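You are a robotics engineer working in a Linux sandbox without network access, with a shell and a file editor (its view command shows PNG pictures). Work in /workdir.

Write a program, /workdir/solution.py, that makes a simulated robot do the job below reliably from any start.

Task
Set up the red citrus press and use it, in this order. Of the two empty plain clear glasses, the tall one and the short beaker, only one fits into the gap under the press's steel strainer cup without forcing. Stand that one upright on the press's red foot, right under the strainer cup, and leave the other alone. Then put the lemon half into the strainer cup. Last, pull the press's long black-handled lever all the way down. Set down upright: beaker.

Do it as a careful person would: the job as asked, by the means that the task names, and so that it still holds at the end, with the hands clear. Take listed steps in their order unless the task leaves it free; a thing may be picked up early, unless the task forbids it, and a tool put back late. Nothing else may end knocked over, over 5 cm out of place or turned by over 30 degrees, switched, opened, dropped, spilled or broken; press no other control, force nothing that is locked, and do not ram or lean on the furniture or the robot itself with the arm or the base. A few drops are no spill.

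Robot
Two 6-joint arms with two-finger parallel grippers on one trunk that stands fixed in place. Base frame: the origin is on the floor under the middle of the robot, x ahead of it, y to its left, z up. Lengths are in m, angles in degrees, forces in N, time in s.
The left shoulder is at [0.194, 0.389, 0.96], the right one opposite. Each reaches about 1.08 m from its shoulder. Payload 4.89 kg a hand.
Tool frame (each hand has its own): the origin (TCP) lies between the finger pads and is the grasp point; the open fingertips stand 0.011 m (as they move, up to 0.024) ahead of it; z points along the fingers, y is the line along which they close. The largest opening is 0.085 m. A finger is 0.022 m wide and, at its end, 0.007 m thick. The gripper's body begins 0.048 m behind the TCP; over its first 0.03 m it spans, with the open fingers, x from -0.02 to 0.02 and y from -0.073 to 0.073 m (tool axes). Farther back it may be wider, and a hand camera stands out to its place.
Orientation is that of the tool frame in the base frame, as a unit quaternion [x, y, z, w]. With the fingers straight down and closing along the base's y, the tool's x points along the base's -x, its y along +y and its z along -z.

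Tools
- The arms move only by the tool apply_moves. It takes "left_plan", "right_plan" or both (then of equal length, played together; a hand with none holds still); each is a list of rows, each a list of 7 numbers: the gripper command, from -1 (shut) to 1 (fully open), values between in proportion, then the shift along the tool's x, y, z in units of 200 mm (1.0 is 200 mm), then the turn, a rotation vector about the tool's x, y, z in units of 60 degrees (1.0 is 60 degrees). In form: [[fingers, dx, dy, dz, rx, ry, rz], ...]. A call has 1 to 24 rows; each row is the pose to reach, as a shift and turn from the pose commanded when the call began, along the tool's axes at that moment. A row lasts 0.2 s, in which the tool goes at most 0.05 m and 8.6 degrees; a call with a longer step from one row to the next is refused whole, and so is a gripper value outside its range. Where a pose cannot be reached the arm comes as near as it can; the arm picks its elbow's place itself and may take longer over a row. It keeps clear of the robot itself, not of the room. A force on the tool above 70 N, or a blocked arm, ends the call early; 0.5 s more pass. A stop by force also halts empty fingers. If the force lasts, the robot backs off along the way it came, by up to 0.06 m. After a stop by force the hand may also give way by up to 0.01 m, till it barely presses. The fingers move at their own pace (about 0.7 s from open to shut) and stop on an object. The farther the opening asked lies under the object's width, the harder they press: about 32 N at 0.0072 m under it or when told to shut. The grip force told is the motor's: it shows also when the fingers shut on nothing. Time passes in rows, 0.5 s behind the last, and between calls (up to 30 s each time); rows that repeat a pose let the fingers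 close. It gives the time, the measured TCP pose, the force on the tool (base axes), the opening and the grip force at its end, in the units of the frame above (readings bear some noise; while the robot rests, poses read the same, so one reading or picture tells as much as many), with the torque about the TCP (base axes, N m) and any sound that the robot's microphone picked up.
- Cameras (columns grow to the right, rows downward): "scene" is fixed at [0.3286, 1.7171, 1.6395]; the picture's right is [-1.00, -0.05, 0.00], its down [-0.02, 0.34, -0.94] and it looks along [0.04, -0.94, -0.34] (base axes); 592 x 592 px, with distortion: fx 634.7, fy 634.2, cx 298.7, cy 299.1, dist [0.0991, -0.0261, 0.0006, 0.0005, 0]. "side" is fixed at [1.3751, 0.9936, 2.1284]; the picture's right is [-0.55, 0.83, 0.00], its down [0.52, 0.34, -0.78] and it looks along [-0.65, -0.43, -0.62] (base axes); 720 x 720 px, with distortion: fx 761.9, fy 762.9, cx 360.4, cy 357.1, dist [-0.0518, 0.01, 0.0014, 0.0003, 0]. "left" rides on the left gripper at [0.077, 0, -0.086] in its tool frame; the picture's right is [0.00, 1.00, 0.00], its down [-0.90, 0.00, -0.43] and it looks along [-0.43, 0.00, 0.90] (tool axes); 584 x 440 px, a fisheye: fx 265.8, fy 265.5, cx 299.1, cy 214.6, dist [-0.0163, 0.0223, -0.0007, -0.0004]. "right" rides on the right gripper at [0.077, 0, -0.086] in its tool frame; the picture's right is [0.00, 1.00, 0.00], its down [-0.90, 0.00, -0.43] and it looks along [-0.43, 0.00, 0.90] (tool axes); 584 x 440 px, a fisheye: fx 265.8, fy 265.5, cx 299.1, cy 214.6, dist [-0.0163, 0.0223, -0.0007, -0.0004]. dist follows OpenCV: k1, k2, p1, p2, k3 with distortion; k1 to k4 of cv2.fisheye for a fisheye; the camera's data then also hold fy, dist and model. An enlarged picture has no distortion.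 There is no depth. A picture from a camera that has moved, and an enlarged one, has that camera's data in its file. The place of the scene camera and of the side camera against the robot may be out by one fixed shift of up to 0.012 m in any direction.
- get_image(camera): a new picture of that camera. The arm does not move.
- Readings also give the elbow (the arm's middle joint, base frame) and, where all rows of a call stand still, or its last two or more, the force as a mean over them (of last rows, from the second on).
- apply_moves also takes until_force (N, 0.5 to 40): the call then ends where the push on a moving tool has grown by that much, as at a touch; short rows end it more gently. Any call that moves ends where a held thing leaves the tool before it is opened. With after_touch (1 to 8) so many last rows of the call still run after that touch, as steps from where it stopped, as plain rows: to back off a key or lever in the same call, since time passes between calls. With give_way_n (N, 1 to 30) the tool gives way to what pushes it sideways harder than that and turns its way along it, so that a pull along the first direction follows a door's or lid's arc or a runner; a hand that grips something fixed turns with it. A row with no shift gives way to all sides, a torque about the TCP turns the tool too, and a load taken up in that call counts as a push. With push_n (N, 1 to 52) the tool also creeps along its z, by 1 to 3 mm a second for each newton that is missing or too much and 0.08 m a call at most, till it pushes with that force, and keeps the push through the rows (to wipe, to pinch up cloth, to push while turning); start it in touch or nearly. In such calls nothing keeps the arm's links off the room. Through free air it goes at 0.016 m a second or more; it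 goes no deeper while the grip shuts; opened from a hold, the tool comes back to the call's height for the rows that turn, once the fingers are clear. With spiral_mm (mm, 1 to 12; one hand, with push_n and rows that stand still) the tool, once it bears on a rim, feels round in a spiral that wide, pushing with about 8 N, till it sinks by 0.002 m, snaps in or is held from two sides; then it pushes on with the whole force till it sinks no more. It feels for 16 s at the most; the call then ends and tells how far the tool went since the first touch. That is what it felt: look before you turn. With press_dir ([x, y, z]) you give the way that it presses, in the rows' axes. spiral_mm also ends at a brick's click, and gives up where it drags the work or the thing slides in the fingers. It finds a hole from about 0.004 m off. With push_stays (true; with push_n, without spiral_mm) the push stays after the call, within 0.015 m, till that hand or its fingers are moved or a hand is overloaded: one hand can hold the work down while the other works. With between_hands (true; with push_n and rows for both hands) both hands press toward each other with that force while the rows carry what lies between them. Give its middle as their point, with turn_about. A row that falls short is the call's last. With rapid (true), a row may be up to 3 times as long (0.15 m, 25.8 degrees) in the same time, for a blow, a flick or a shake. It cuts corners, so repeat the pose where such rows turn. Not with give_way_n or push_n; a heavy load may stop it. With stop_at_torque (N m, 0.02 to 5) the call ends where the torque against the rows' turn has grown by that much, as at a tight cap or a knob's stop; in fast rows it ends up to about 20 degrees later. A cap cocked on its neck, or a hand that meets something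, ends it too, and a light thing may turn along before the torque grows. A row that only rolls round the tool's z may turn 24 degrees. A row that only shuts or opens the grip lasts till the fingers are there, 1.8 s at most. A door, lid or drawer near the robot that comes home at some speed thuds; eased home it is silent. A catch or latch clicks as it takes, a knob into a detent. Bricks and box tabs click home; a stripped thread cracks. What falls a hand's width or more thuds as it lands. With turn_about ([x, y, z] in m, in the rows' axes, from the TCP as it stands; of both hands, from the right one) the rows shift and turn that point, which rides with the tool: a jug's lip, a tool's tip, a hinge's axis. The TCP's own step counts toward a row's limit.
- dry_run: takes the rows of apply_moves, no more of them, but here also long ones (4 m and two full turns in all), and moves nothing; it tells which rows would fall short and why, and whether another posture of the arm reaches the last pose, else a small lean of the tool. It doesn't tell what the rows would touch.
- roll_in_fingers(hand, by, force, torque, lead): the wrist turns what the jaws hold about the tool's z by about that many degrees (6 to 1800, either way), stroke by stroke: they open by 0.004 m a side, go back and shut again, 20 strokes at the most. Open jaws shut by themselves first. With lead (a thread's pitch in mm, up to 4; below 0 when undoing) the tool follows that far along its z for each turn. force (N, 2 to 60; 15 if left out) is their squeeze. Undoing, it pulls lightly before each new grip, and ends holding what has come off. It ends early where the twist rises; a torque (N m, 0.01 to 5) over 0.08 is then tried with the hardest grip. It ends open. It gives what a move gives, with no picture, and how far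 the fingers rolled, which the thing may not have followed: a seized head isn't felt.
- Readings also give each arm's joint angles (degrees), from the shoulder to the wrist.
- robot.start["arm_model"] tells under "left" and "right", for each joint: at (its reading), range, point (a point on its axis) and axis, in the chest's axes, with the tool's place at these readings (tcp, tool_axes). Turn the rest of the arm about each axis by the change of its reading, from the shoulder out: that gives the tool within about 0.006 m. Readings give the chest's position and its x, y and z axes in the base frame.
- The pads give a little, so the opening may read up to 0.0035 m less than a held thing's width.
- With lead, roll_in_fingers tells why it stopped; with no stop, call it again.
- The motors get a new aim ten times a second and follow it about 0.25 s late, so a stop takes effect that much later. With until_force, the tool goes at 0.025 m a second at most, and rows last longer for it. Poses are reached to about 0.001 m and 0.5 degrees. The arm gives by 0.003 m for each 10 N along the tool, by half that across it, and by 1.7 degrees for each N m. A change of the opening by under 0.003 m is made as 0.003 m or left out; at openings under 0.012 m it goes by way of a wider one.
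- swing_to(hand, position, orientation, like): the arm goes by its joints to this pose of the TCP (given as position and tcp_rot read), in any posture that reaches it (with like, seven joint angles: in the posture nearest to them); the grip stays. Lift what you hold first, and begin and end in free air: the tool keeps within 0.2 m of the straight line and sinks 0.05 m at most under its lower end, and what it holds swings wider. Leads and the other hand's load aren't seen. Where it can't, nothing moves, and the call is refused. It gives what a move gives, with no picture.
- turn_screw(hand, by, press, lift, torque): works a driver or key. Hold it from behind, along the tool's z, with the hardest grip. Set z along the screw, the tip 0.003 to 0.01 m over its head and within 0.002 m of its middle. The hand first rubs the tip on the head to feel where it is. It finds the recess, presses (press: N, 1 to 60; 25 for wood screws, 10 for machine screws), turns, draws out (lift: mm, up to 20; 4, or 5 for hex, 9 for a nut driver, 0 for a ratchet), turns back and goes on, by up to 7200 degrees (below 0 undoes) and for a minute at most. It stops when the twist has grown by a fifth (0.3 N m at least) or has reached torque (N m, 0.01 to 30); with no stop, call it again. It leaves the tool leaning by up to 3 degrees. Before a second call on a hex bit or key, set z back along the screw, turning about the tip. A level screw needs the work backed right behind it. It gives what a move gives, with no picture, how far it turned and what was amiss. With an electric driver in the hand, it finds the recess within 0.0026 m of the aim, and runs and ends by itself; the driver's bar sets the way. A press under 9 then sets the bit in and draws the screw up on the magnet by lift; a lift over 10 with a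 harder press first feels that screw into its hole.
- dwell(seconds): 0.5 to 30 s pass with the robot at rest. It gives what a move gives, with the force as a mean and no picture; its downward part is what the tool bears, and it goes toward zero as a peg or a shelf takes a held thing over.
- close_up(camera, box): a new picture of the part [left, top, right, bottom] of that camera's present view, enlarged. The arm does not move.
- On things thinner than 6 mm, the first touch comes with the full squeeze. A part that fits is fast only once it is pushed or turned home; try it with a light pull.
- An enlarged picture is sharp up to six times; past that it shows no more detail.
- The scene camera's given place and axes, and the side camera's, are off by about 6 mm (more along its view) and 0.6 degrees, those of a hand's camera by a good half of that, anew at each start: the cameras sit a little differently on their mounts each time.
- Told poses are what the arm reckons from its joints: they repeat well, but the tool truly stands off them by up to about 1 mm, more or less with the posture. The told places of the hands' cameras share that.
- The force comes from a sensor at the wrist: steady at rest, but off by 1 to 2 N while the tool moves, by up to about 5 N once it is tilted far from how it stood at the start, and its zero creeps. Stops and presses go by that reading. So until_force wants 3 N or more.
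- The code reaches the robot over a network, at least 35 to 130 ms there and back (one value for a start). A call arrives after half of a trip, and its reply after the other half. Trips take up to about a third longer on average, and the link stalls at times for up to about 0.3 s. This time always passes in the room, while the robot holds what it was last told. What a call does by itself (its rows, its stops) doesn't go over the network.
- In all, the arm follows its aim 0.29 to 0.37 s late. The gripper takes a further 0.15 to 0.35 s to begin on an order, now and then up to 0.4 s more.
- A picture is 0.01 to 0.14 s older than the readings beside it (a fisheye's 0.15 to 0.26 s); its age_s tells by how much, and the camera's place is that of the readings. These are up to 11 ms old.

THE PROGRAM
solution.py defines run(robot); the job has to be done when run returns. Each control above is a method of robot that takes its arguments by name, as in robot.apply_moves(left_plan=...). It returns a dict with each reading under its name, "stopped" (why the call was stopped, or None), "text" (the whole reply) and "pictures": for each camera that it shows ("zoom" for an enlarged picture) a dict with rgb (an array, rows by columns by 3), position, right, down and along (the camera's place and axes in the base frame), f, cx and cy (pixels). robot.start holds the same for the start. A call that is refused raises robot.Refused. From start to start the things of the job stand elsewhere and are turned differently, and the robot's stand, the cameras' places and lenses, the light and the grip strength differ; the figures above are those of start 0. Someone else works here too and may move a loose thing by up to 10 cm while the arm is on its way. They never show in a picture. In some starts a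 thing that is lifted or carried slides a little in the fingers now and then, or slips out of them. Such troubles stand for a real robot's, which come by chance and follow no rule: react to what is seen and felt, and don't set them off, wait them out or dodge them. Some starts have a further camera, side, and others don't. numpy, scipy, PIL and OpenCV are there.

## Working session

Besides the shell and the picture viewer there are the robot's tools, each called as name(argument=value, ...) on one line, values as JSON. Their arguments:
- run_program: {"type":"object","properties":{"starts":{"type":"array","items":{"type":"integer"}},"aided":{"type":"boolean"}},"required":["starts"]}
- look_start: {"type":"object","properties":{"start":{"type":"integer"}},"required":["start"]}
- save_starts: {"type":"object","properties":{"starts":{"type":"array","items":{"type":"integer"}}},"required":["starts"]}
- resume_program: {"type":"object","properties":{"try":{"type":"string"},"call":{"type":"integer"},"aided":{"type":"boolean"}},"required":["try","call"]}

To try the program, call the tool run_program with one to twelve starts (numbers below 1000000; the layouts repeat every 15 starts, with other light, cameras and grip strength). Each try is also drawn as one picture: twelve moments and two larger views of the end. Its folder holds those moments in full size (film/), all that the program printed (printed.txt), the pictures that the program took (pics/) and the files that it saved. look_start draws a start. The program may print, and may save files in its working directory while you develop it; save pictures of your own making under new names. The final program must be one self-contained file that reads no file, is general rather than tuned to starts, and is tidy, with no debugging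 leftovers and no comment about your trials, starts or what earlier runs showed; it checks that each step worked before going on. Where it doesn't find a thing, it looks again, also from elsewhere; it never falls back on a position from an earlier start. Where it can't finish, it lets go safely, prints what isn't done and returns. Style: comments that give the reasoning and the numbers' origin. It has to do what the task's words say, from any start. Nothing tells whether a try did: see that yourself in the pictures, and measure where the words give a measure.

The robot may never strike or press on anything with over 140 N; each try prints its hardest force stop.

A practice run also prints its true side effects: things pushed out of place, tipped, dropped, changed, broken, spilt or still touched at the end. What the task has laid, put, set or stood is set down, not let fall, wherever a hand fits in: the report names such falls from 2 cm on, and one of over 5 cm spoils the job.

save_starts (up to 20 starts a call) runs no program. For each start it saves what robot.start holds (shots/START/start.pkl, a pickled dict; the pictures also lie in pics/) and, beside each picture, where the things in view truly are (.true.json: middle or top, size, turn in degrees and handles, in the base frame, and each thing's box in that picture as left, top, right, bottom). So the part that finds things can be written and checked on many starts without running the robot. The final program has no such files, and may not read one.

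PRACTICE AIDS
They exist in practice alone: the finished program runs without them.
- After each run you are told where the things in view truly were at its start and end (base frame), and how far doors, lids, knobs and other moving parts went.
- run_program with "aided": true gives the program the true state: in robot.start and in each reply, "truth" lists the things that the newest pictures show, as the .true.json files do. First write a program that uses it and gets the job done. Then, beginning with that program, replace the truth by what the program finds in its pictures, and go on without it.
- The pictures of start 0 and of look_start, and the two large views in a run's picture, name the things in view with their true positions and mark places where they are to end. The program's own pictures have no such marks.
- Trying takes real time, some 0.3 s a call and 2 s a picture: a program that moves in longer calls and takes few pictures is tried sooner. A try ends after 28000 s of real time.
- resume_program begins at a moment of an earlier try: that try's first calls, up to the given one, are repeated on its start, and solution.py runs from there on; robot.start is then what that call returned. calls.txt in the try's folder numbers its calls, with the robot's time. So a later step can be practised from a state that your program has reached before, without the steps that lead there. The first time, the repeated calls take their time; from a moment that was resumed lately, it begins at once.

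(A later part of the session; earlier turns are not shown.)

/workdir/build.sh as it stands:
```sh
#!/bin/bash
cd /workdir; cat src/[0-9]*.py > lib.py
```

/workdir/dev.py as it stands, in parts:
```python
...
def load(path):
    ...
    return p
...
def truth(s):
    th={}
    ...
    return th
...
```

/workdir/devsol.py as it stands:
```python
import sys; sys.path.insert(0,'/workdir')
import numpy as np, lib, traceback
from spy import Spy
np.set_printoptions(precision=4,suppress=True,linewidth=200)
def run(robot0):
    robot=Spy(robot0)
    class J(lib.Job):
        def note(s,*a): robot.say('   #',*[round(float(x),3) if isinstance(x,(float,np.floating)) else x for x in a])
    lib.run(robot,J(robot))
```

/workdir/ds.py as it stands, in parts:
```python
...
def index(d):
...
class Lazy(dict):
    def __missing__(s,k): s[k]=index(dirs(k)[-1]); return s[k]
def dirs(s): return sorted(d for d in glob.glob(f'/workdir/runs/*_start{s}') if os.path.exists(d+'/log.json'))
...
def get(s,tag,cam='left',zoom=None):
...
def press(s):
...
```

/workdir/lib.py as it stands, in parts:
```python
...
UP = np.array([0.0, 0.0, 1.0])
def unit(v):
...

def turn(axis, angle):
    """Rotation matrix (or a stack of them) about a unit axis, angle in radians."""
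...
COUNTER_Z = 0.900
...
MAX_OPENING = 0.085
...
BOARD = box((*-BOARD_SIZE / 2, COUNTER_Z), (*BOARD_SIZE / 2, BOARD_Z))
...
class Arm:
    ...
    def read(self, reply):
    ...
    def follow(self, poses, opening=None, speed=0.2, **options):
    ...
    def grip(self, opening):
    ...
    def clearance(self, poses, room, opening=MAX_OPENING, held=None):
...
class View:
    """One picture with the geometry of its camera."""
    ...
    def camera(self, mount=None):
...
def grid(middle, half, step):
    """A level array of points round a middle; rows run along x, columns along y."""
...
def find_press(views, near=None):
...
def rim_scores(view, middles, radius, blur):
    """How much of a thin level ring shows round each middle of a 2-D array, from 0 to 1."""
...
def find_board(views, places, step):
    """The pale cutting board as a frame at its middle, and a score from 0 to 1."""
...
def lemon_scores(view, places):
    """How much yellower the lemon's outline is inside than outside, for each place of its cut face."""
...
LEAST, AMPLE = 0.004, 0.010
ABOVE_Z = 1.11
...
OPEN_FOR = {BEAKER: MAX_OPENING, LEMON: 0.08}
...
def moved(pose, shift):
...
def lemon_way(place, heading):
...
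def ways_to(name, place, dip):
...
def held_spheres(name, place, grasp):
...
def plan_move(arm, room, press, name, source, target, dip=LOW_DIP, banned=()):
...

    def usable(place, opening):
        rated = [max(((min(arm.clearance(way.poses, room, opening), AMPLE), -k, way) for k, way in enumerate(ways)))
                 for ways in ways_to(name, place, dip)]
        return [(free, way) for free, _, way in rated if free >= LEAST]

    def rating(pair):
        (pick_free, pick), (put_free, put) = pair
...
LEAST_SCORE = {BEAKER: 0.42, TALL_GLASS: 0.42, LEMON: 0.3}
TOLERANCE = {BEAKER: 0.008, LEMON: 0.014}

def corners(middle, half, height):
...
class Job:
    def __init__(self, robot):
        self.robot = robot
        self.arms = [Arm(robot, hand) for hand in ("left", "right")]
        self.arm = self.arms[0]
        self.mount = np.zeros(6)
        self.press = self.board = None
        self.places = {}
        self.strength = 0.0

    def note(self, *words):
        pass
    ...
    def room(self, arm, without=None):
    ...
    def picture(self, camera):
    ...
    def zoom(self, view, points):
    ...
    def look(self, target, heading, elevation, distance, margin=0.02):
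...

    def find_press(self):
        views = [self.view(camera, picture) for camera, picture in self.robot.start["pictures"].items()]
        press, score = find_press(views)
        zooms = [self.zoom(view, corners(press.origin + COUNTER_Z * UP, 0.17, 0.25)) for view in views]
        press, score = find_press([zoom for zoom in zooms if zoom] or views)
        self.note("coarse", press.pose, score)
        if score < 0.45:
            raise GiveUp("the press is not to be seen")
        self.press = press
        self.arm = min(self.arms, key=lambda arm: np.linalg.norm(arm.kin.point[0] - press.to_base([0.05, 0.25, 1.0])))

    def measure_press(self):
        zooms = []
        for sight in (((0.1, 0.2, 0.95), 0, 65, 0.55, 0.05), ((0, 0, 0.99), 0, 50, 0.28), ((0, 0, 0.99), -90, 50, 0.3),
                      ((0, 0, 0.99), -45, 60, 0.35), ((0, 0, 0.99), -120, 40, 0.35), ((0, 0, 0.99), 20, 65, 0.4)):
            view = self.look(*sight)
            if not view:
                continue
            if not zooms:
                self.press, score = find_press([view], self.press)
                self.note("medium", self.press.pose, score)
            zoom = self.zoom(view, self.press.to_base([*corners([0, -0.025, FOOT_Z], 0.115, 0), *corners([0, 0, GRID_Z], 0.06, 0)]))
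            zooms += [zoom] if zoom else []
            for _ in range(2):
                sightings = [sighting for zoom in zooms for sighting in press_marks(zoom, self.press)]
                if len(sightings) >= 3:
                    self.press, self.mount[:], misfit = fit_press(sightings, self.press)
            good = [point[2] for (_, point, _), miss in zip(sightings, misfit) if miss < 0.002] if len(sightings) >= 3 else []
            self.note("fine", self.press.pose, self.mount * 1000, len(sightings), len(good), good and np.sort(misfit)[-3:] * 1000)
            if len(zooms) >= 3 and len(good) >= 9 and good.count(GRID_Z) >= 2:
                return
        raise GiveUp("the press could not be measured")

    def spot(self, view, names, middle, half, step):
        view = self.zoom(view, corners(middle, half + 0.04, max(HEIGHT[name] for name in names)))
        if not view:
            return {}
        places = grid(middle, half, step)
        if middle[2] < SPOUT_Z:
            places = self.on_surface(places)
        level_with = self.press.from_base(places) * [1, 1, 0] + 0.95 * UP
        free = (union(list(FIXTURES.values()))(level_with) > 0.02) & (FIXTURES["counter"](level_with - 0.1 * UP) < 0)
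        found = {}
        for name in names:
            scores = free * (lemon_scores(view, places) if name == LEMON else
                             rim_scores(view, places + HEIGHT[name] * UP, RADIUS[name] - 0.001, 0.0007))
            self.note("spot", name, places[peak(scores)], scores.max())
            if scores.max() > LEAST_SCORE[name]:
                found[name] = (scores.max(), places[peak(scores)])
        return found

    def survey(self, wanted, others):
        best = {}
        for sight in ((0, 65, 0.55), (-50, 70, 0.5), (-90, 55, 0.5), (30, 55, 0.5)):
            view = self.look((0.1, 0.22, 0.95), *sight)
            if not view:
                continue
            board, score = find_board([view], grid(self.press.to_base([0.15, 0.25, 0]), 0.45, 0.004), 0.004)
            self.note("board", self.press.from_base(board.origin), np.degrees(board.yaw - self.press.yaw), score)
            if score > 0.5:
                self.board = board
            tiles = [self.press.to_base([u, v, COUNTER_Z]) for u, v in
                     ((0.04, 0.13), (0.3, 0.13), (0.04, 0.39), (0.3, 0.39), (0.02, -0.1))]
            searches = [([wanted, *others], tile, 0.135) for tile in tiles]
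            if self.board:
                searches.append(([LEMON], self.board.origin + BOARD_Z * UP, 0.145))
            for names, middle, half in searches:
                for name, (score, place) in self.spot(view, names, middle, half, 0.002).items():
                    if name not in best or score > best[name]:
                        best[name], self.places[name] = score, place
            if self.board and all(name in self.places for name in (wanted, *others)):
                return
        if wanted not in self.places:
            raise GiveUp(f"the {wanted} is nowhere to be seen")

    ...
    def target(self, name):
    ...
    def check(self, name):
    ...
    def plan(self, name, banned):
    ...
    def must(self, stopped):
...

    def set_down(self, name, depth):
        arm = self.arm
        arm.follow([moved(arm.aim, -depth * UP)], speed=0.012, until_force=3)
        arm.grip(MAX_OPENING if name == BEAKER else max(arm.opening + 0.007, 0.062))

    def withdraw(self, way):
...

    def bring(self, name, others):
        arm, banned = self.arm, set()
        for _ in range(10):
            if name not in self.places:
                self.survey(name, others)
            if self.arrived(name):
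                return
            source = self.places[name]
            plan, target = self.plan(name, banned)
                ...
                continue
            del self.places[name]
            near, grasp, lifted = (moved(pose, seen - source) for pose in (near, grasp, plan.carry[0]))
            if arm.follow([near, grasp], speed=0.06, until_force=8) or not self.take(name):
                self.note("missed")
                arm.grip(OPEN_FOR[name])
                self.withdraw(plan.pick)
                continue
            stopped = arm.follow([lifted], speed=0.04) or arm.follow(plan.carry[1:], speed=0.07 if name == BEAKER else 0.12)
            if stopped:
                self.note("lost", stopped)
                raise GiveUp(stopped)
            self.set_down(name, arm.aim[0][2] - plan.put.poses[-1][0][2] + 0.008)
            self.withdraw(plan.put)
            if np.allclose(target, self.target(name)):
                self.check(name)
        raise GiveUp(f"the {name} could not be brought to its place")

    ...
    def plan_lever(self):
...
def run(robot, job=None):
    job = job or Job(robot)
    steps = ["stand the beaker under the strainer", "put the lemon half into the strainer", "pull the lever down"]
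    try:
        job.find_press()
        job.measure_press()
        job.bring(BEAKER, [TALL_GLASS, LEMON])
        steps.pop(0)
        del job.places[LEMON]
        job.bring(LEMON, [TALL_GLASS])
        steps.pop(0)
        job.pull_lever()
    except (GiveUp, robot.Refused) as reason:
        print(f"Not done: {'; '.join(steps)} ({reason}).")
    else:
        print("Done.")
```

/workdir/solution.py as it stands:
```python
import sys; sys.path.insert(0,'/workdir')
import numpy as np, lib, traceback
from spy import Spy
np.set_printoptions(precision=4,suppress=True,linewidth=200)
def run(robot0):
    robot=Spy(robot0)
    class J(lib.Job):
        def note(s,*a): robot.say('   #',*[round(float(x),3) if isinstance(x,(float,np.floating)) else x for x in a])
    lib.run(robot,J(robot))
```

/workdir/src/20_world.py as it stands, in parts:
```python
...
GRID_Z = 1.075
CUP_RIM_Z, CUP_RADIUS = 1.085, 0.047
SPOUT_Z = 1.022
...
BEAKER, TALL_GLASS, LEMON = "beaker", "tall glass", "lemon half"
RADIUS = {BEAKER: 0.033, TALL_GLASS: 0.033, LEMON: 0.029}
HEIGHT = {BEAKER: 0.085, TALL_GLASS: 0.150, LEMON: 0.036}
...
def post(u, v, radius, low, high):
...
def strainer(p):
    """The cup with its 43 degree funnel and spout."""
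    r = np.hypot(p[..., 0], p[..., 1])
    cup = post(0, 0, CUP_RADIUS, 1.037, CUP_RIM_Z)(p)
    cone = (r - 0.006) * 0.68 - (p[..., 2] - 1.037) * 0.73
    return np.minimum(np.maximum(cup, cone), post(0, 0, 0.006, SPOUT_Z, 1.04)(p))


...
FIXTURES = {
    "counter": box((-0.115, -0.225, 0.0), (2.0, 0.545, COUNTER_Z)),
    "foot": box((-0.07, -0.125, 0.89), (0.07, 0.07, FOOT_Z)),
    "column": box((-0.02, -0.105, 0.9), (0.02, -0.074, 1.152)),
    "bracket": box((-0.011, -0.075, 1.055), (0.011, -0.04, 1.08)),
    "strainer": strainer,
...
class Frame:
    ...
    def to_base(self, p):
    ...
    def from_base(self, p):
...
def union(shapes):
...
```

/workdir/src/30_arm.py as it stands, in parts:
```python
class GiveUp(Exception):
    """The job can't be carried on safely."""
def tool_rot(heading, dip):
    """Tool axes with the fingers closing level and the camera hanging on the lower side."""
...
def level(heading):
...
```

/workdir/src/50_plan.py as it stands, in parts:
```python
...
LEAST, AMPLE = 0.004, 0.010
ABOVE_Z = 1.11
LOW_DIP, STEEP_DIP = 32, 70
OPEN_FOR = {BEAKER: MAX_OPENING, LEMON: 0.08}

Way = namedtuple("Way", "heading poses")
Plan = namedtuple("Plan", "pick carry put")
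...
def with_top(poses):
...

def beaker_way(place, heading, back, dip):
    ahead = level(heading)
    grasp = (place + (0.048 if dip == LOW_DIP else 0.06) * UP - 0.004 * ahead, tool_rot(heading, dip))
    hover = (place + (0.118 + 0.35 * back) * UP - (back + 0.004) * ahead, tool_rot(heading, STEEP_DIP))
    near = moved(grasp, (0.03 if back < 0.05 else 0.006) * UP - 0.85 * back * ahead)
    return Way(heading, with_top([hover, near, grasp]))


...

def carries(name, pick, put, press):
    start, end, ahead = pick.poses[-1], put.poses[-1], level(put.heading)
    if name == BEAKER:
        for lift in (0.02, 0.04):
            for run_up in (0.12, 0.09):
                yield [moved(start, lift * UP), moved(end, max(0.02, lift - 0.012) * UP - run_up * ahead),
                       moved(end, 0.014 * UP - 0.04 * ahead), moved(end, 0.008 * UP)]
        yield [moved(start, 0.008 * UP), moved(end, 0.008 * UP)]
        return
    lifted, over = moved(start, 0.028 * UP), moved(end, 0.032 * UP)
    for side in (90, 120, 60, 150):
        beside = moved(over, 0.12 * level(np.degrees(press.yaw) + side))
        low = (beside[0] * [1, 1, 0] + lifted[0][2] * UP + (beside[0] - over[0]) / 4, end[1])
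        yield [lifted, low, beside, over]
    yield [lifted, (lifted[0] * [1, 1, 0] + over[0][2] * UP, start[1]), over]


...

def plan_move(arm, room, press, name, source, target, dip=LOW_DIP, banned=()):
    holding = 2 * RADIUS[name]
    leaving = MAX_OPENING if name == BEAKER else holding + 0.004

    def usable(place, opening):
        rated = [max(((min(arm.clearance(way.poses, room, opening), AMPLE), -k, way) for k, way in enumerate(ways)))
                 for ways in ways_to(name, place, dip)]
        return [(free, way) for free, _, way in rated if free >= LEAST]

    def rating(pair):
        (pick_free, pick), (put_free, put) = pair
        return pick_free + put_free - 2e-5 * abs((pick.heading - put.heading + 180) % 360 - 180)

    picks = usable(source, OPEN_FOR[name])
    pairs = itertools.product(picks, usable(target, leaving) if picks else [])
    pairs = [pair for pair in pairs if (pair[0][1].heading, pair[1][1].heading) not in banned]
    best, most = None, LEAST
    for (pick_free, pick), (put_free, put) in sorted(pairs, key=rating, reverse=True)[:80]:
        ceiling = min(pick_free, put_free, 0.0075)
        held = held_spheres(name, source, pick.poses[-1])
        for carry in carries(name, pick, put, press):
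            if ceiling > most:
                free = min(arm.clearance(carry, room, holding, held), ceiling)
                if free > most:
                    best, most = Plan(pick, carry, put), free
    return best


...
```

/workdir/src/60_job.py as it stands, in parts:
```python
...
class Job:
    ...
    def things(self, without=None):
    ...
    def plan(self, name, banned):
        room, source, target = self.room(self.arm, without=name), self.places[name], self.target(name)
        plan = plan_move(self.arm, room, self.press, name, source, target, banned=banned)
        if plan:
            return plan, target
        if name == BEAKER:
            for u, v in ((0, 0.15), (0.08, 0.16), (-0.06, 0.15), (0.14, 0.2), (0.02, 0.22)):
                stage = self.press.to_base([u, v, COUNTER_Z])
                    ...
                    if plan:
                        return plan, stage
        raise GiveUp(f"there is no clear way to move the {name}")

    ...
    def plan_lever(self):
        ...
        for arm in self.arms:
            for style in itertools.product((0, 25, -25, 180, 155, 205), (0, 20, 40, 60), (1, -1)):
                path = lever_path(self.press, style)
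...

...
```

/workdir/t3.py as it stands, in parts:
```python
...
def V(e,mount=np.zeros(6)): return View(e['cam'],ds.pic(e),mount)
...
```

```bash
cd /workdir && python3 - <<'EOF'
s=open('/workdir/src/20_world.py').read()
s=s.replace("""    return np.minimum(np.maximum(cup, cone), post(0, 0, 0.006, SPOUT_Z, 1.04)(p))""","""    hollow = post(0, 0, CUP_RADIUS + 0.003, GRID_Z - 0.008, 2.0)(p)
    return np.minimum(np.maximum(cup, cone), post(0, 0, 0.006, SPOUT_Z, 1.04)(p))""") if False else s
open('/workdir/src/20_world.py','w').write(s)
s=open('/workdir/src/50_plan.py').read()
s=s.replace("""    def usable(place, opening):
        rated = [max(((min(arm.clearance(way.poses, room, opening), AMPLE), -k, way) for k, way in enumerate(ways)))
                 for ways in ways_to(name, place, dip)]
""","""    def usable(place, opening):
        # Inside the strainer cup the fingertips have 0.004 m to spare by design; the rest is checked.
        spare = (0.02 if place[2] > SPOUT_Z else 0.0) * UP
        rated = [max((min(arm.clearance([*way.poses[:-1], moved(way.poses[-1], spare)], room, opening), AMPLE), -k, way)
                     for k, way in enumerate(ways)) for ways in ways_to(name, place, dip)]
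""")
open('/workdir/src/50_plan.py','w').write(s)
s=open('/workdir/src/60_job.py').read()
a=s.index("        level_with = self.press"); b=s.index("            self.note(\"spot\"")
s=s[:a]+'''        found = {}
        for name in names:
            scores = lemon_scores(view, places) if name == LEMON else \\
                rim_scores(view, places + HEIGHT[name] * UP, RADIUS[name] - 0.001, 0.0007)
            scores = scores * possible(view, self.press, name, places)
'''+s[b:]
s=s.replace("""        for sight in ((0, 65, 0.55), (-50, 70, 0.5), (-90, 55, 0.5), (30, 55, 0.5)):
            view = self.look((0.1, 0.22, 0.95), *sight)""","""        for _ in SURVEYS:
            view = self.look((0.1, 0.22, 0.95), *next(self.surveys))""")
s=s.replace("        self.strength = 0.0\n","        self.strength = 0.0\n        self.surveys = itertools.cycle(SURVEYS)\n")
s=s.replace("TOLERANCE =","SURVEYS = ((0, 65, 0.55), (-40, 70, 0.5), (-80, 60, 0.5), (25, 60, 0.5))\nTOLERANCE =")
open('/workdir/src/60_job.py','w').write(s)
s=open('/workdir/src/40_vision.py').read()
s+='''

def possible(view, press, name, places):
    """Where a thing could stand and be seen: on the counter, not inside or behind the press and the bar tools."""
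    places, eye = press.from_base(places), press.from_base(view.camera()[0])
    if places[..., 2].min() > SPOUT_Z:
        return np.hypot(places[..., 0], places[..., 1]) < CUP_RADIUS
    solid = union([shape for part, shape in FIXTURES.items() if part not in ("counter", "foot")])
    top = places + HEIGHT[name] * UP
    roomy = np.minimum(solid(places + 0.01 * UP), solid(top - 0.01 * UP)) > 0.015
    unhidden = np.minimum.reduce([solid(top + far * unit(eye - top)) for far in np.arange(0.02, 0.2, 0.02)]) > 0
    return roomy & unhidden & (FIXTURES["counter"](places - 0.1 * UP) < 0)
'''
open('/workdir/src/40_vision.py','w').write(s)
EOF
./build.sh; cat > lay.py <<'EOF'
# layouts for offline planning tests: board from the stored survey pictures
import ds, dev, pickle
from lib import *
from t3 import V
out={}
for s in range(15):
    th=dev.truth(s); t=th["press's strainer"]; pr=Frame(t['top'][0],t['top'][1],np.radians(t['yaw']))
    vs=[View('x',dev.load(f'/workdir/shots/{s}/pics/000_side.png'),np.zeros(6))] if s==3 else [V(ds.get(s,'survey','left',False)[0])]
    b,sc=find_board(vs,grid(pr.to_base([.15,.25,0]),.45,.004),.004)
    bu=pr.from_base(b.origin)
    out[s]=dict(press=pr.pose,board=np.array([*b.origin[:2],pr.yaw+np.radians(3)]),beaker=np.array([*th['juice beaker']['centre'][:2],.9]),lemon=np.array([*th['lemon half']['centre'][:2],.922]),tall=pr.to_base(bu+[.207,-.037,.9]))
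    print(s,bu.round(3),round(float(sc),2),pr.from_base(out[s]['beaker']).round(3),pr.from_base(out[s]['lemon']).round(3))
pickle.dump(out,open('lay.pkl','wb'))
EOF
python3 lay.py; cat > t8.py <<'EOF'
import pickle, time, sys
from lib import *
LAY=pickle.load(open('lay.pkl','rb'))
class R:
    def __init__(s,k): s.start=pickle.load(open(f'shots/{k}/start.pkl','rb'))
def job(s):
    l=LAY[s]; j=Job(R(s)); j.press=Frame(*l['press']); j.board=Frame(*l['board']); j.places={BEAKER:l['beaker'],LEMON:l['lemon'],TALL_GLASS:l['tall']}; return j
def desc(j,name):
    t=time.time()
    try: p,tg=j.plan(name,set())
    except GiveUp: return 'FAIL'
    y=np.degrees(j.press.yaw); room=j.room(j.arm,name)
    c=[j.arm.clearance(p.pick.poses,room,OPEN_FOR[name]),j.arm.clearance(p.carry,room,2*RADIUS[name],held_spheres(name,j.places[name],p.pick.poses[-1]))]
    return f"{'' if np.allclose(tg,j.target(name)) else 'STAGE'} {p.pick.heading-y:.0f}>{p.put.heading-y:.0f} {c[0]*1e3:.0f}/{c[1]*1e3:.0f} n{len(p.carry)} {time.time()-t:.1f}s"
if __name__=='__main__':
  for s in range(15):
    j=job(s); a=desc(j,BEAKER); j.places[BEAKER]=j.target(BEAKER); b=desc(j,LEMON); j.places[LEMON]=j.target(LEMON)
    print(s,a,'|',b,'|',[(a.hand[0],st) for a,st in j.plan_lever()[:4]],flush=True)
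EOF
time python3 t8.py
```

```text
0 [0.  0.4 0. ] 0.83 [0.1 0.1 0.9] [0.1 0.4 0.9]
1 [0.1 0.4 0. ] 0.64 [-0.   0.2  0.9] [0.2 0.5 0.9]
2 [0.1 0.4 0. ] 0.78 [0.2 0.1 0.9] [0.1 0.4 0.9]
3 [0.2 0.4 0. ] 0.73 [0.1 0.2 0.9] [0.2 0.4 0.9]
4 [0.2 0.4 0. ] 0.49 [0.2 0.2 0.9] [0.1 0.4 0.9]
5 [0.1 0.4 0. ] 0.73 [0.2 0.1 0.9] [0.1 0.4 0.9]
6 [0.1 0.3 0. ] 0.72 [0.1 0.1 0.9] [0.2 0.3 0.9]
7 [0.  0.4 0. ] 0.86 [0.  0.2 0.9] [0.1 0.5 0.9]
8 [0.1 0.5 0. ] 0.73 [0.1 0.1 0.9] [0.2 0.4 0.9]
9 [0.2 0.4 0. ] 0.58 [0.1 0.2 0.9] [0.3 0.4 0.9]
10 [0.2 0.4 0. ] 0.58 [0.1 0.2 0.9] [0.1 0.4 0.9]
11 [0.1 0.4 0. ] 0.74 [0.2 0.2 0.9] [0.2 0.4 0.9]
12 [-0.   0.4  0. ] 0.81 [-0.   0.3  0.9] [0.1 0.4 0.9]Traceback (most recent call last):
  File "/workdir/lay.py", line 8, in <module>
    vs=[View('x',dev.load(f'/workdir/shots/{s}/pics/000_side.png'),np.zeros(6))] if s==3 else [V(ds.get(s,'survey','left',False)[0])]
                                                                                                 ~~~~~~~~~~~~~~~~~~~~~~~~~~~~~~~^^^
IndexError: list index out of range
Traceback (most recent call last):
  File "/workdir/t8.py", line 3, in <module>
    LAY=pickle.load(open('lay.pkl','rb'))
                    ~~~~^^^^^^^^^^^^^^^^
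FileNotFoundError: [Errno 2] No such file or directory: 'lay.pkl'

real	0m0.389s
user	0m0.528s
sys	0m0.038s
```

```bash
cd /workdir && sed -i "s|def __missing__(s,k): s\[k\]=index(dirs(k)\[-1\]); return s\[k\]|def __missing__(s,k): s[k]=index(dirs(k)[-1] if k>14 else [d for d in dirs(k) if '/007_' in d or '/008_' in d][-1]); return s[k]|" ds.py && sed -i 's/^out={}/out={}; np.set_printoptions(precision=3,suppress=True)/' lay.py && python3 lay.py; time python3 t8.py
```

```text
0 [0.037 0.42  0.   ] 0.83 [0.116 0.081 0.9  ] [0.11  0.368 0.922]
1 [0.146 0.414 0.   ] 0.64 [-0.038  0.168  0.9  ] [0.193 0.493 0.922]
2 [0.098 0.382 0.   ] 0.78 [0.179 0.129 0.9  ] [0.1   0.388 0.922]
3 [0.174 0.43  0.   ] 0.73 [0.098 0.171 0.9  ] [0.23  0.438 0.922]
4 [0.206 0.422 0.   ] 0.49 [0.153 0.203 0.9  ] [0.121 0.364 0.922]
5 [0.138 0.426 0.   ] 0.73 [0.152 0.112 0.9  ] [0.086 0.374 0.922]
6 [0.098 0.318 0.   ] 0.72 [0.101 0.128 0.9  ] [0.165 0.282 0.922]
7 [0.026 0.42  0.   ] 0.86 [0.004 0.23  0.9  ] [0.12  0.455 0.922]
8 [0.102 0.474 0.   ] 0.73 [0.127 0.13  0.9  ] [0.17  0.445 0.922]
9 [0.214 0.418 0.   ] 0.58 [0.109 0.195 0.9  ] [0.331 0.416 0.922]
10 [0.17  0.422 0.   ] 0.58 [0.142 0.225 0.9  ] [0.093 0.415 0.922]
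11 [0.102 0.386 0.   ] 0.74 [0.216 0.2   0.9  ] [0.185 0.407 0.922]
12 [-0.014  0.43   0.   ] 0.81 [-0.001  0.251  0.9  ] [0.052 0.372 0.922]
13 [0.102 0.362 0.   ] 0.78 [-0.016  0.185  0.9  ] [0.064 0.36  0.922]
14 [0.098 0.334 0.   ] 0.76 [0.226 0.165 0.9  ] [0.084 0.322 0.922]
0  -85>-85 14/8 n4 0.6s |  -125>-125 10/16 n4 0.2s | [('l', (-25, 60, 1)), ('l', (25, 40, 1))]
1  -120>-120 11/8 n4 0.5s |  -80>-80 10/22 n4 0.2s | [('r', (0, 0, 1)), ('r', (0, 20, 1)), ('r', (25, 0, 1)), ('r', (25, 20, 1))]
2  -90>-90 14/8 n4 0.5s |  -140>-140 10/14 n4 0.2s | [('l', (0, 0, 1)), ('r', (0, 0, 1)), ('l', (0, 20, 1)), ('r', (25, 0, 1))]
3  -120>-120 15/8 n4 0.6s |  -80>-80 10/22 n4 0.2s | [('l', (0, 0, 1)), ('r', (0, 0, 1)), ('l', (0, 20, 1)), ('r', (25, 0, 1))]
4  -40>-40 15/8 n4 0.6s |  -110>-110 10/22 n4 0.2s | [('l', (0, 0, 1)), ('r', (0, 0, 1)), ('l', (0, 20, 1)), ('r', (25, 0, 1))]
5  -80>-80 15/8 n4 0.6s |  -110>-110 10/22 n4 0.2s | [('l', (0, 0, 1)), ('r', (0, 0, 1)), ('r', (0, 20, 1)), ('r', (25, 0, 1))]
6  -20>-20 15/8 n4 0.6s |  -120>-120 10/20 n4 0.2s | [('l', (0, 0, 1)), ('r', (0, 0, 1)), ('l', (0, 20, 1)), ('r', (25, 0, 1))]
7  35>-5 10/8 n4 0.5s |  -125>-125 10/15 n4 0.2s | [('r', (0, 0, 1)), ('r', (25, 0, 1))]
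8  -110>-110 15/8 n4 0.6s |  -110>-110 10/22 n4 0.2s | [('r', (0, 0, 1)), ('r', (0, 20, 1)), ('r', (25, 0, 1)), ('r', (25, 20, 1))]
9  -60>-60 15/8 n4 0.6s | FAIL | [('r', (0, 0, 1)), ('r', (0, 20, 1)), ('r', (25, 0, 1)), ('r', (25, 20, 1))]
10  -30>-30 11/8 n4 0.6s |  -120>-120 10/22 n4 0.2s | [('l', (0, 0, 1)), ('r', (0, 0, 1)), ('r', (0, 20, 1)), ('r', (25, 0, 1))]
11  -10>-10 10/8 n4 0.6s |  -110>-110 10/22 n4 0.2s | [('l', (0, 0, 1)), ('r', (0, 0, 1)), ('l', (0, 20, 1)), ('r', (25, 0, 1))]
12  -20>-20 14/8 n4 0.5s |  -110>-110 10/22 n4 0.2s | [('l', (0, 0, 1)), ('r', (0, 0, 1)), ('r', (0, 20, 1)), ('r', (25, 0, 1))]
13  -60>-60 15/8 n4 0.6s |  -110>-110 10/22 n4 0.2s | [('l', (0, 0, 1)), ('r', (0, 0, 1)), ('r', (0, 20, 1)), ('r', (25, 0, 1))]
14 STAGE -60>-60 21/8 n2 1.4s |  -100>-100 10/22 n4 0.2s | [('r', (0, 0, 1)), ('r', (0, 20, 1)), ('r', (25, 0, 1)), ('r', (25, 20, 1))]
real	0m26.305s
user	0m26.157s
sys	0m0.098s
```

```bash
cd /workdir && cat > t9.py <<'EOF'
from t8 import *
import lib
np.set_printoptions(precision=3,suppress=True,linewidth=200)
j=job(9); j.places[BEAKER]=j.target(BEAKER); room=j.room(j.arm,LEMON); print(j.places, j.press.pose)
for dip in (85,70,55,45):
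    lib.STEEP_DIP=dip
    print(dip,[(h,[int(j.arm.clearance([p],room,.08)*1e3) for p in lemon_way(j.places[LEMON],h).poses[::3]]) for h in range(-100,101,20)])
EOF
python3 t9.py; grep lemon runs/008_start9/log.txt | grep -i 'lemonin\|lemonpre' | cut -c1-200
```

```text
{'beaker': array([ 0.7  , -0.09 ,  0.912]), 'lemon half': array([1.031, 0.326, 0.922]), 'tall glass': array([1.121, 0.291, 0.9  ])} [ 0.7  -0.09  0.  ]
85 [(-100, [-1000, -1000]), (-80, [-1000, -1000]), (-60, [-1000, -1000]), (-40, [-1000, -1000]), (-20, [-1000, -1000]), (0, [-1000, -1000]), (20, [-1000, -1000]), (40, [-1000, -1000]), (60, [-1000, -1000]), (80, [-1000, -1000]), (100, [-1000, -1000])]
70 [(-100, [-1000, -1000]), (-80, [-1000, -1000]), (-60, [-1000, -1000]), (-40, [-1000, -1000]), (-20, [-1000, -5]), (0, [-1000, 1]), (20, [-1000, -1000]), (40, [-1000, -1000]), (60, [-1000, -1000]), (80, [-1000, -1000]), (100, [-1000, -1000])]
55 [(-100, [-1000, -1000]), (-80, [-1000, -1000]), (-60, [-1000, -3]), (-40, [-7, 9]), (-20, [43, 9]), (0, [49, 9]), (20, [22, 9]), (40, [-1000, 9]), (60, [-1000, -1000]), (80, [-1000, -1000]), (100, [-1000, -1000])]
45 [(-100, [-1000, -1000]), (-80, [-1000, -1000]), (-60, [-1000, 9]), (-40, [56, 9]), (-20, [86, 9]), (0, [74, 9]), (20, [63, 9]), (40, [6, 9]), (60, [-1000, -1000]), (80, [-1000, -1000]), (100, [-1000, -1000])]
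36 36.8 lemonpre [1.0252, 0.3219, 0.9977] F [0.0, 0.5, -0.3] o 0.0799   [('juice', [0.7, -0.091, 0.955], 0), ('lemon', [1.031, 0.326, 0.94], 0)]
38 38.4 lemonin [1.0311, 0.3259, 0.9455] F [-0.5, 1.3, -0.4] o 0.0799   [('juice', [0.7, -0.091, 0.955], 0), ('lemon', [1.031, 0.326, 0.94], 0)]
40 40.5 lemonin [1.0308, 0.3265, 0.9454] F [-0.6, 0.5, 0.0] o 0.0532   [('juice', [0.7, -0.091, 0.955], 0), ('lemon', [1.031, 0.326, 0.94], 0)]
```

```bash
cd /workdir && python3 - <<'EOF'
s=open('/workdir/src/50_plan.py').read()
a=s.index("def beaker_way"); b=s.index("def carries")
s=s[:a]+'''def beaker_ways(place, heading, dip):
    ahead = level(heading)
    grasp = (place + (0.048 if dip == BEAKER_DIP else 0.06) * UP - 0.004 * ahead, tool_rot(heading, dip))
    for cost, back, up, hover_dip, near_up in ((0, 0.015, 0.123, 70, 0.03), (0.002, 0.015, 0.123, 55, 0.03),
                                               (0.008, 0.11, 0.155, 70, 0.006)):
        hover = (place + up * UP - (back + 0.004) * ahead, tool_rot(heading, hover_dip))
        yield Way(cost, heading, with_top([hover, moved(grasp, near_up * UP - 0.85 * back * ahead), grasp]))


def lemon_ways(place, heading, dip):
    rot = tool_rot(heading, dip)
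    grasp = (place + (0.0005 - rot[2] @ [0.011, 0, 0.0215]) * UP, rot)
    yield Way(0, heading, with_top([moved(grasp, 0.055 * UP - 0.015 * level(heading)), moved(grasp, 0.035 * UP), grasp]))


'''+s[b:]
s=s.replace('LOW_DIP, STEEP_DIP = 32, 70','BEAKER_DIP, STAGING_DIPS, LEMON_DIPS = 32, (55, 75), (70, 55, 43)')
s=s.replace('"heading poses"','"cost heading poses"').replace("dip=LOW_DIP, banned=()","dip, banned")
a=s.index("        rated = [max("); b=s.index("    picks = usable")
s=s[:a]+'''        for heading in range(-180, 180, 10):
            rated = [(min(arm.clearance([*way.poses[:-1], moved(way.poses[-1], spare)], room, opening), AMPLE), way)
                     for way in (beaker_ways if name == BEAKER else lemon_ways)(place, heading, dip)]
            rated = [(free, way) for free, way in rated if free >= LEAST]
            if rated:
                yield max(rated, key=lambda option: option[0] - option[1].cost)

    def rating(pair):
        (pick_free, pick), (put_free, put) = pair
        return pick_free + put_free - pick.cost - 2e-5 * abs((pick.heading - put.heading + 180) % 360 - 180)

'''+s[b:]
s=s.replace("picks = usable(source, OPEN_FOR[name])","picks = list(usable(source, OPEN_FOR[name]))")
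open('/workdir/src/50_plan.py','w').write(s)
s=open('/workdir/src/60_job.py').read()
a=s.index("        plan = plan_move(self.arm, room, self.press, name, source, target, banned"); b=s.index('        raise GiveUp(f"there is no clear way')
s=s[:a]+'''
        def attempt(start, end, dips):
            plans = (plan_move(self.arm, room, self.press, name, start, end, dip, banned) for dip in dips)
            return next(filter(None, plans), None)

        plan = attempt(source, target, LEMON_DIPS if name == LEMON else [BEAKER_DIP])
        if plan:
            return plan, target
        if name == BEAKER:
            for u, v in ((0.02, 0.15), (0.08, 0.16), (-0.05, 0.15), (0.14, 0.2), (0.02, 0.22)):
                stage = self.press.to_base([u, v, COUNTER_Z])
                plan = attempt(stage, target, [BEAKER_DIP]) and attempt(source, stage, [BEAKER_DIP, *STAGING_DIPS])
                if plan:
                    return plan, stage
'''+s[b:]
s=s.replace("itertools.product((0, 25, -25, 180, 155, 205), (0, 20, 40, 60), (1, -1))","itertools.product((0, 15, -15, 30, -30, 180, 160, 200), (0, 20, 35, 50, 60), (1, -1))")
open('/workdir/src/60_job.py','w').write(s)
s=open('/workdir/t8.py').read()
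s=s.replace("{p.pick.heading-y:.0f}>","c{p.pick.cost*1e3:.0f} dip{np.degrees(np.arcsin(-p.pick.poses[-1][1][2,2])):.0f} {p.pick.heading-y:.0f}>")
open('/workdir/t8.py','w').write(s)
EOF
./build.sh; python3 t8.py; cat > t10.py <<'EOF'
from t8 import *
from collections import Counter
np.set_printoptions(precision=3,suppress=True)
rng=np.random.default_rng(int(sys.argv[1])); C=Counter()
for it in range(int(sys.argv[2])):
    s=it%15; j=job(s); name=(BEAKER,LEMON)[(it//15)%2]
    if name==LEMON: j.places[BEAKER]=j.target(BEAKER)
    while True:
        p=j.places[name]+rng.uniform(.05,.1)*level(rng.uniform(0,360)); u=j.press.from_base(p)
        if name==BEAKER and j.things(name)(p*[1,1,0]+.94*UP)>.04 and BOARD(j.board.from_base(p*[1,1,0]+.91*UP))>.04 and FIXTURES['foot'](u+.005*UP)>.038 and u[0]>-.08 and FIXTURES['mat'](u+.005*UP)>.038: break
        if name==LEMON and BOARD(j.board.from_base(p*[1,1,0]+.911*UP))<-.0105 and j.things(name)(p+.05*UP)>.035: break
    j.places[name]=p; d=desc(j,name); k='FAIL' if d=='FAIL' else ' '.join(d.split(' ')[:3]); C[name,k]+=1
    if d=='FAIL': print(s,name,u,'board',j.press.from_base(j.board.origin),flush=True)
print(sorted(C.items()))
EOF
(python3 t10.py 1 120 > v/o1.txt &  python3 t10.py 2 120 > v/o2.txt; wait); cat v/o1.txt v/o2.txt
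```

```text
0  c0 dip32 -85>-85 14/8 n4 1.2s |  c0 dip70 -125>-125 11/16 n4 0.3s | [('l', (-15, 60, 1)), ('l', (-30, 60, 1)), ('l', (15, 50, 1)), ('l', (0, 50, 1))]
1  c0 dip32 -120>-120 11/8 n4 1.1s |  c0 dip70 -80>-80 11/22 n4 0.2s | [('r', (0, 0, 1)), ('r', (0, 20, 1)), ('r', (15, 0, 1)), ('r', (15, 20, 1))]
2  c0 dip32 -90>-90 14/8 n4 0.9s |  c0 dip70 -140>-140 11/14 n4 0.3s | [('l', (0, 0, 1)), ('r', (0, 0, 1)), ('l', (0, 20, 1)), ('l', (-15, 0, 1))]
3  c0 dip32 -120>-120 15/8 n4 0.8s |  c0 dip70 -80>-80 11/22 n4 0.2s | [('l', (0, 0, 1)), ('r', (0, 0, 1)), ('l', (0, 20, 1)), ('l', (-15, 0, 1))]
4  c0 dip32 -40>-40 15/8 n4 0.9s |  c0 dip70 -110>-110 11/22 n4 0.2s | [('l', (0, 0, 1)), ('r', (0, 0, 1)), ('l', (0, 20, 1)), ('l', (-15, 0, 1))]
5  c0 dip32 -80>-80 15/8 n4 0.9s |  c0 dip70 -120>-120 11/22 n4 0.2s | [('l', (0, 0, 1)), ('r', (0, 0, 1)), ('r', (0, 20, 1)), ('r', (15, 0, 1))]
6  c0 dip32 -20>-20 15/8 n4 0.9s |  c0 dip70 -120>-120 11/20 n4 0.3s | [('l', (0, 0, 1)), ('r', (0, 0, 1)), ('l', (0, 20, 1)), ('r', (15, 0, 1))]
7  c0 dip32 35>-5 10/8 n4 0.8s |  c0 dip70 -125>-125 11/15 n4 0.3s | [('r', (0, 0, 1)), ('r', (15, 0, 1)), ('r', (30, 0, 1))]
8  c0 dip32 -110>-110 15/8 n4 1.1s |  c0 dip70 -110>-110 11/22 n4 0.4s | [('r', (0, 0, 1)), ('r', (0, 20, 1)), ('r', (15, 0, 1)), ('r', (15, 20, 1))]
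9  c0 dip32 -60>-60 15/8 n4 0.8s |  c0 dip55 -30>-30 10/21 n4 0.4s | [('r', (0, 0, 1)), ('r', (0, 20, 1)), ('r', (15, 0, 1)), ('r', (15, 20, 1))]
10  c0 dip32 -30>-30 11/8 n4 0.9s |  c0 dip70 -120>-120 11/22 n4 0.2s | [('l', (0, 0, 1)), ('r', (0, 0, 1)), ('r', (0, 20, 1)), ('r', (15, 0, 1))]
11  c0 dip32 -10>-10 10/8 n4 0.8s |  c0 dip70 -110>-110 11/22 n4 0.2s | [('l', (0, 0, 1)), ('r', (0, 0, 1)), ('l', (0, 20, 1)), ('r', (15, 0, 1))]
12  c0 dip32 -20>-20 14/8 n4 0.9s |  c0 dip70 -120>-120 11/22 n4 0.2s | [('l', (0, 0, 1)), ('r', (0, 0, 1)), ('r', (0, 20, 1)), ('r', (15, 0, 1))]
13  c0 dip32 -60>-60 15/8 n4 0.8s |  c0 dip70 -120>-120 11/22 n4 0.2s | [('l', (0, 0, 1)), ('r', (0, 0, 1)), ('r', (0, 20, 1)), ('r', (15, 0, 1))]
14 STAGE c0 dip55 -30>-30 16/8 n4 2.3s |  c0 dip70 -110>-110 11/22 n4 0.2s | [('r', (0, 0, 1)), ('r', (0, 20, 1)), ('r', (15, 0, 1)), ('r', (15, 20, 1))]
Still running in the background as job /tmp/bash_jobs.1000/ae9a40e446c8 (pid 2682).
```

```bash
cd /workdir && cat v/o1.txt v/o2.txt; ps aux | grep t10 | head -3
```

```text
agent     2715  0.0  0.0   4320  2656 ?        S    10:06   0:00 grep t10
```

```bash
cd /workdir && kill -- -$(cat /tmp/bash_jobs.1000/ae9a40e446c8/pid); sed -i 's/p\*\[1,1,0\]+.94\*UP)>.04/p*[1,1,0]+.945*UP)>.04/' t10.py; (timeout 400 python3 t10.py 1 120 > v/o1.txt &  timeout 400 python3 t10.py 2 120 > v/o2.txt; wait); cat v/o1.txt v/o2.txt
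```

```text
[(('beaker', ' c0 dip32'), 55), (('beaker', ' c2 dip32'), 1), (('beaker', ' c8 dip32'), 2), (('beaker', 'STAGE c8 dip55'), 2), (('lemon half', ' c0 dip55'), 1), (('lemon half', ' c0 dip70'), 59)]
[(('beaker', ' c0 dip32'), 55), (('beaker', ' c8 dip32'), 3), (('beaker', 'STAGE c2 dip55'), 1), (('beaker', 'STAGE c8 dip55'), 1), (('lemon half', ' c0 dip55'), 1), (('lemon half', ' c0 dip70'), 59)]
```

```bash
cd /workdir
python3 - <<'EOF'
s=open('/workdir/src/60_job.py').read()
a=s.index("    def find_press(self):"); b=s.index("    def measure_press")
s=s[:a]+'''    def find_press(self):
        views = [self.view(camera, picture) for camera, picture in self.robot.start["pictures"].items()]
        for swivel in (45, -90, 45):
            press, _ = find_press(views)
            zooms = [self.zoom(view, corners(press.origin + COUNTER_Z * UP, 0.17, 0.25)) for view in views]
            press, score = find_press([zoom for zoom in zooms if zoom] or views)
            self.note("coarse", press.pose, score)
            if score > 0.5:
                self.press = press
                self.arm = min(self.arms, key=lambda arm: np.linalg.norm(arm.kin.point[0] - press.to_base([0, 0.25, 1])))
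                return
            for arm in self.arms:
                arm.follow([(arm.pos + 0.05 * UP, turn(UP, np.radians(swivel)) @ arm.rot)], until_force=10)
            views = [self.picture(view.name) for view in views]
        raise GiveUp("the press is nowhere to be seen")

'''+s[b:]
a=s.index("            stopped = arm.follow([lifted], speed=0.04)"); b=s.index("            if np.allclose(target, self.target(name)):")
s=s[:a]+'''            if not self.carry(name, plan._replace(carry=[lifted, *plan.carry[1:]])):
                banned.add((plan.pick.heading, plan.put.heading))
'''+s[b:]
s=s.replace("    def bring(self, name, others):",'''    def escape(self, name):
        arm, room = self.arm, self.room(self.arm, without=name)
        arm.grip(OPEN_FOR[name] if arm.pos[2] < SPOUT_Z else 0.062)
        backs = [moved(arm.aim, 0.004 * UP - back * unit(arm.rot[:, 2] * [1, 1, 0])) for back in (0.015, 0.06, 0.12)]
        paths = [[back, moved(back, max(ABOVE_Z - back[0][2], 0.04) * UP)] for back in backs]
        self.must(arm.follow(max(paths, key=lambda path: min(arm.clearance(path, room), AMPLE)), speed=0.06))

    def holding(self):
        return self.arm.squeeze > 6 and self.arm.opening > self.arm.asked - 0.003

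    def carry(self, name, plan):
        arm, passed = self.arm, []
        for pose in plan.carry:
            stopped = arm.follow([pose], speed=0.04 if not passed else 0.07 if name == BEAKER else 0.12)
            if stopped:
                break
            passed.append(pose)
        else:
            self.set_down(name, plan.put)
            return True
        self.robot.dwell(seconds=1)
        arm.follow([arm.aim])
        self.note("carry stopped", stopped, arm.opening, arm.squeeze)
        if self.holding() and not arm.follow(passed[::-1] or [arm.aim], speed=0.06):
            self.set_down(name, plan.pick)
            return False
        self.escape(name)
        return True

    def bring(self, name, others):''')
s=s.replace('''    def set_down(self, name, depth):
        arm = self.arm
        arm.follow([moved(arm.aim, -depth * UP)], speed=0.012, until_force=3)
        arm.grip(MAX_OPENING if name == BEAKER else max(arm.opening + 0.007, 0.062))
''','''    def set_down(self, name, way):
        arm = self.arm
        arm.follow([moved(arm.aim, (way.poses[-1][0][2] - 0.008 - arm.aim[0][2]) * UP)], speed=0.012, until_force=3)
        arm.grip(MAX_OPENING if name == BEAKER else 0.062)
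        self.withdraw(way)
''')
s=s.replace("""        job.bring(LEMON, [TALL_GLASS])
        steps.pop(0)
""","""        job.bring(LEMON, [TALL_GLASS])
        steps.pop(0)
        if not job.check(BEAKER):
            steps.insert(0, "stand the beaker under the strainer again")
            job.bring(BEAKER, [TALL_GLASS])
            steps.pop(0)
""").replace("del job.places[LEMON]","job.places.pop(LEMON, None)")
open('/workdir/src/60_job.py','w').write(s)
EOF
./build.sh; cp devsol.py solution.py
```

```text
(no output)
```

run_program(starts=[13,12,0,7], aided=true)

```text
start 13: the program ran to its end; ended at 307 s after 272 calls; force stops 0; side effects: none; picture: runs/011_start13/film.png
truly, at the start (base frame, m): juice beaker middle [0.684, 0.145, 0.943], turned -104.0 degrees; foot of the press top [0.7, -0.04, 0.912], turned 0.0 degrees; lemon half middle [0.764, 0.32, 0.94], turned 42.0 degrees; press's strainer top [0.7, -0.04, 1.075], turned 0.0 degrees; press lever middle [0.7, -0.151, 1.298], turned to 100.0 degrees (shut 100.0, open 0.0); wooden board middle [0.8, 0.329, 0.911], turned 3.0 degrees; syrup pump middle [0.865, -0.051, 1.094], slid to -0.0 (shut 0.0, open 0.013)
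truly, at the end (base frame, m): juice beaker middle [0.7, -0.04, 0.955], turned -105.0 degrees; foot of the press top [0.7, -0.04, 0.912], turned 0.0 degrees; lemon half middle [0.766, 0.318, 0.94], turned 44.0 degrees; press's strainer top [0.7, -0.04, 1.075], turned 0.0 degrees; press lever middle [0.7, -0.151, 1.298], turned to 100.0 degrees (shut 100.0, open 0.0); wooden board middle [0.8, 0.329, 0.911], turned 3.0 degrees; tall glass middle [1.01, 0.294, 0.975], turned 0.0 degrees; syrup pump middle [0.865, -0.051, 1.094], slid to -0.0 (shut 0.0, open 0.013); lid middle [0.99, -0.04, 1.066], turned 170.0 degrees; sugar syrup bottle middle [0.865, -0.07, 0.981], turned 180.0 degrees
truly, parts that move: press lever turns from 100 (shut) to 0 (open) degrees: 100 at the start, 100 to 100 on the way, 100 at the end; syrup pump slides from 0 (shut) to 13 (open) mm: -0 at the start, -0 to -0 on the way, -0 at the end
Not done: put the lemon half into the strainer; pull the lever down (the lemon half could not be brought to its place).

start 12: the program ran to its end; ended at 372 s after 299 calls; force stops 0; side effects: none; picture: runs/011_start12/film.png
truly, at the start (base frame, m): juice beaker middle [0.699, 0.211, 0.943], turned 93.0 degrees; foot of the press top [0.7, -0.04, 0.912], turned 0.0 degrees; lemon half middle [0.752, 0.332, 0.94], turned 164.0 degrees; press's strainer top [0.7, -0.04, 1.075], turned 0.0 degrees; press lever middle [0.7, -0.151, 1.298], turned to 100.0 degrees (shut 100.0, open 0.0); wooden board middle [0.688, 0.385, 0.911], turned 3.0 degrees; syrup pump middle [0.865, -0.051, 1.094], slid to -0.0 (shut 0.0, open 0.013)
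truly, at the end (base frame, m): juice beaker middle [0.698, -0.039, 0.955], turned 93.0 degrees; foot of the press top [0.7, -0.04, 0.912], turned 0.0 degrees; lemon half middle [0.756, 0.328, 0.94], turned 163.0 degrees; press's strainer top [0.7, -0.04, 1.075], turned 0.0 degrees; press lever middle [0.7, -0.151, 1.298], turned to 100.0 degrees (shut 100.0, open 0.0); tall glass middle [0.898, 0.35, 0.975], turned 0.0 degrees; wooden board middle [0.688, 0.385, 0.911], turned 3.0 degrees; syrup pump middle [0.865, -0.051, 1.094], slid to -0.0 (shut 0.0, open 0.013); lid middle [0.99, -0.04, 1.066], turned 170.0 degrees; sugar syrup bottle middle [0.865, -0.07, 0.981], turned 180.0 degrees
truly, parts that move: press lever turns from 100 (shut) to 0 (open) degrees: 100 at the start, 100 to 100 on the way, 100 at the end; syrup pump slides from 0 (shut) to 13 (open) mm: -0 at the start, -0 to -0 on the way, -0 at the end
Not done: put the lemon half into the strainer; pull the lever down (the lemon half could not be brought to its place).

start 0: the program ran to its end; ended at 105 s after 107 calls; force stops 0; side effects: none; picture: runs/011_start0/film.png
truly, at the start (base frame, m): juice beaker middle [0.513, 0.641, 0.943], turned 67.0 degrees; foot of the press top [0.488, 0.502, 0.912], turned 45.0 degrees; lemon half middle [0.305, 0.84, 0.94], turned 22.0 degrees; press's strainer top [0.488, 0.502, 1.075], turned 45.0 degrees; press lever middle [0.566, 0.424, 1.298], turned to 100.0 degrees (shut 100.0, open 0.0)
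truly, at the end (base frame, m): juice beaker middle [0.489, 0.501, 0.955], turned 67.0 degrees; foot of the press top [0.488, 0.502, 0.912], turned 45.0 degrees; lemon half middle [0.305, 0.84, 0.94], turned 22.0 degrees; press's strainer top [0.488, 0.502, 1.075], turned 45.0 degrees; press lever middle [0.566, 0.424, 1.298], turned to 100.0 degrees (shut 100.0, open 0.0); syrup pump middle [0.612, 0.611, 1.094], slid to -0.0 (shut 0.0, open 0.013); lid middle [0.693, 0.707, 1.066], turned -145.0 degrees; sugar syrup bottle middle [0.626, 0.598, 0.981], turned -135.0 degrees
truly, parts that move: press lever turns from 100 (shut) to 0 (open) degrees: 100 at the start, 100 to 100 on the way, 100 at the end; syrup pump slides from 0 (shut) to 13 (open) mm: -0 at the start, -0 to -0 on the way, -0 at the end
Not done: put the lemon half into the strainer; pull the lever down (the lemon half is nowhere to be seen).

start 7: the program ran to its end; ended at 107 s after 108 calls; force stops 0; side effects: none; picture: runs/011_start7/film.png
truly, at the start (base frame, m): juice beaker middle [0.363, 0.561, 0.943], turned 179.0 degrees; foot of the press top [0.523, 0.396, 0.912], turned 45.0 degrees; lemon half middle [0.286, 0.803, 0.94], turned 57.0 degrees; press's strainer top [0.523, 0.396, 1.075], turned 45.0 degrees; press lever middle [0.601, 0.318, 1.298], turned to 100.0 degrees (shut 100.0, open 0.0)
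truly, at the end (base frame, m): juice beaker middle [0.523, 0.396, 0.955], turned 139.0 degrees; foot of the press top [0.523, 0.396, 0.912], turned 45.0 degrees; lemon half middle [0.286, 0.803, 0.94], turned 57.0 degrees; press's strainer top [0.523, 0.396, 1.075], turned 45.0 degrees; press lever middle [0.601, 0.318, 1.298], turned to 100.0 degrees (shut 100.0, open 0.0); syrup pump middle [0.648, 0.505, 1.094], slid to -0.0 (shut 0.0, open 0.013); lid middle [0.728, 0.601, 1.066], turned -145.0 degrees; sugar syrup bottle middle [0.661, 0.491, 0.981], turned -135.0 degrees
truly, parts that move: press lever turns from 100 (shut) to 0 (open) degrees: 100 at the start, 100 to 100 on the way, 100 at the end; syrup pump slides from 0 (shut) to 13 (open) mm: -0 at the start, -0 to -0 on the way, -0 at the end; top bar drawer unit drawer slides from 0 (shut) to 475 (open) mm: 0 at the start, 0 to 0 on the way, 0 at the end; second bar drawer unit drawer slides from 0 (shut) to 475 (open) mm: 0 at the start, 0 to 0 on the way, 0 at the end
Not done: put the lemon half into the strainer; pull the lever down (the lemon half is nowhere to be seen).
```

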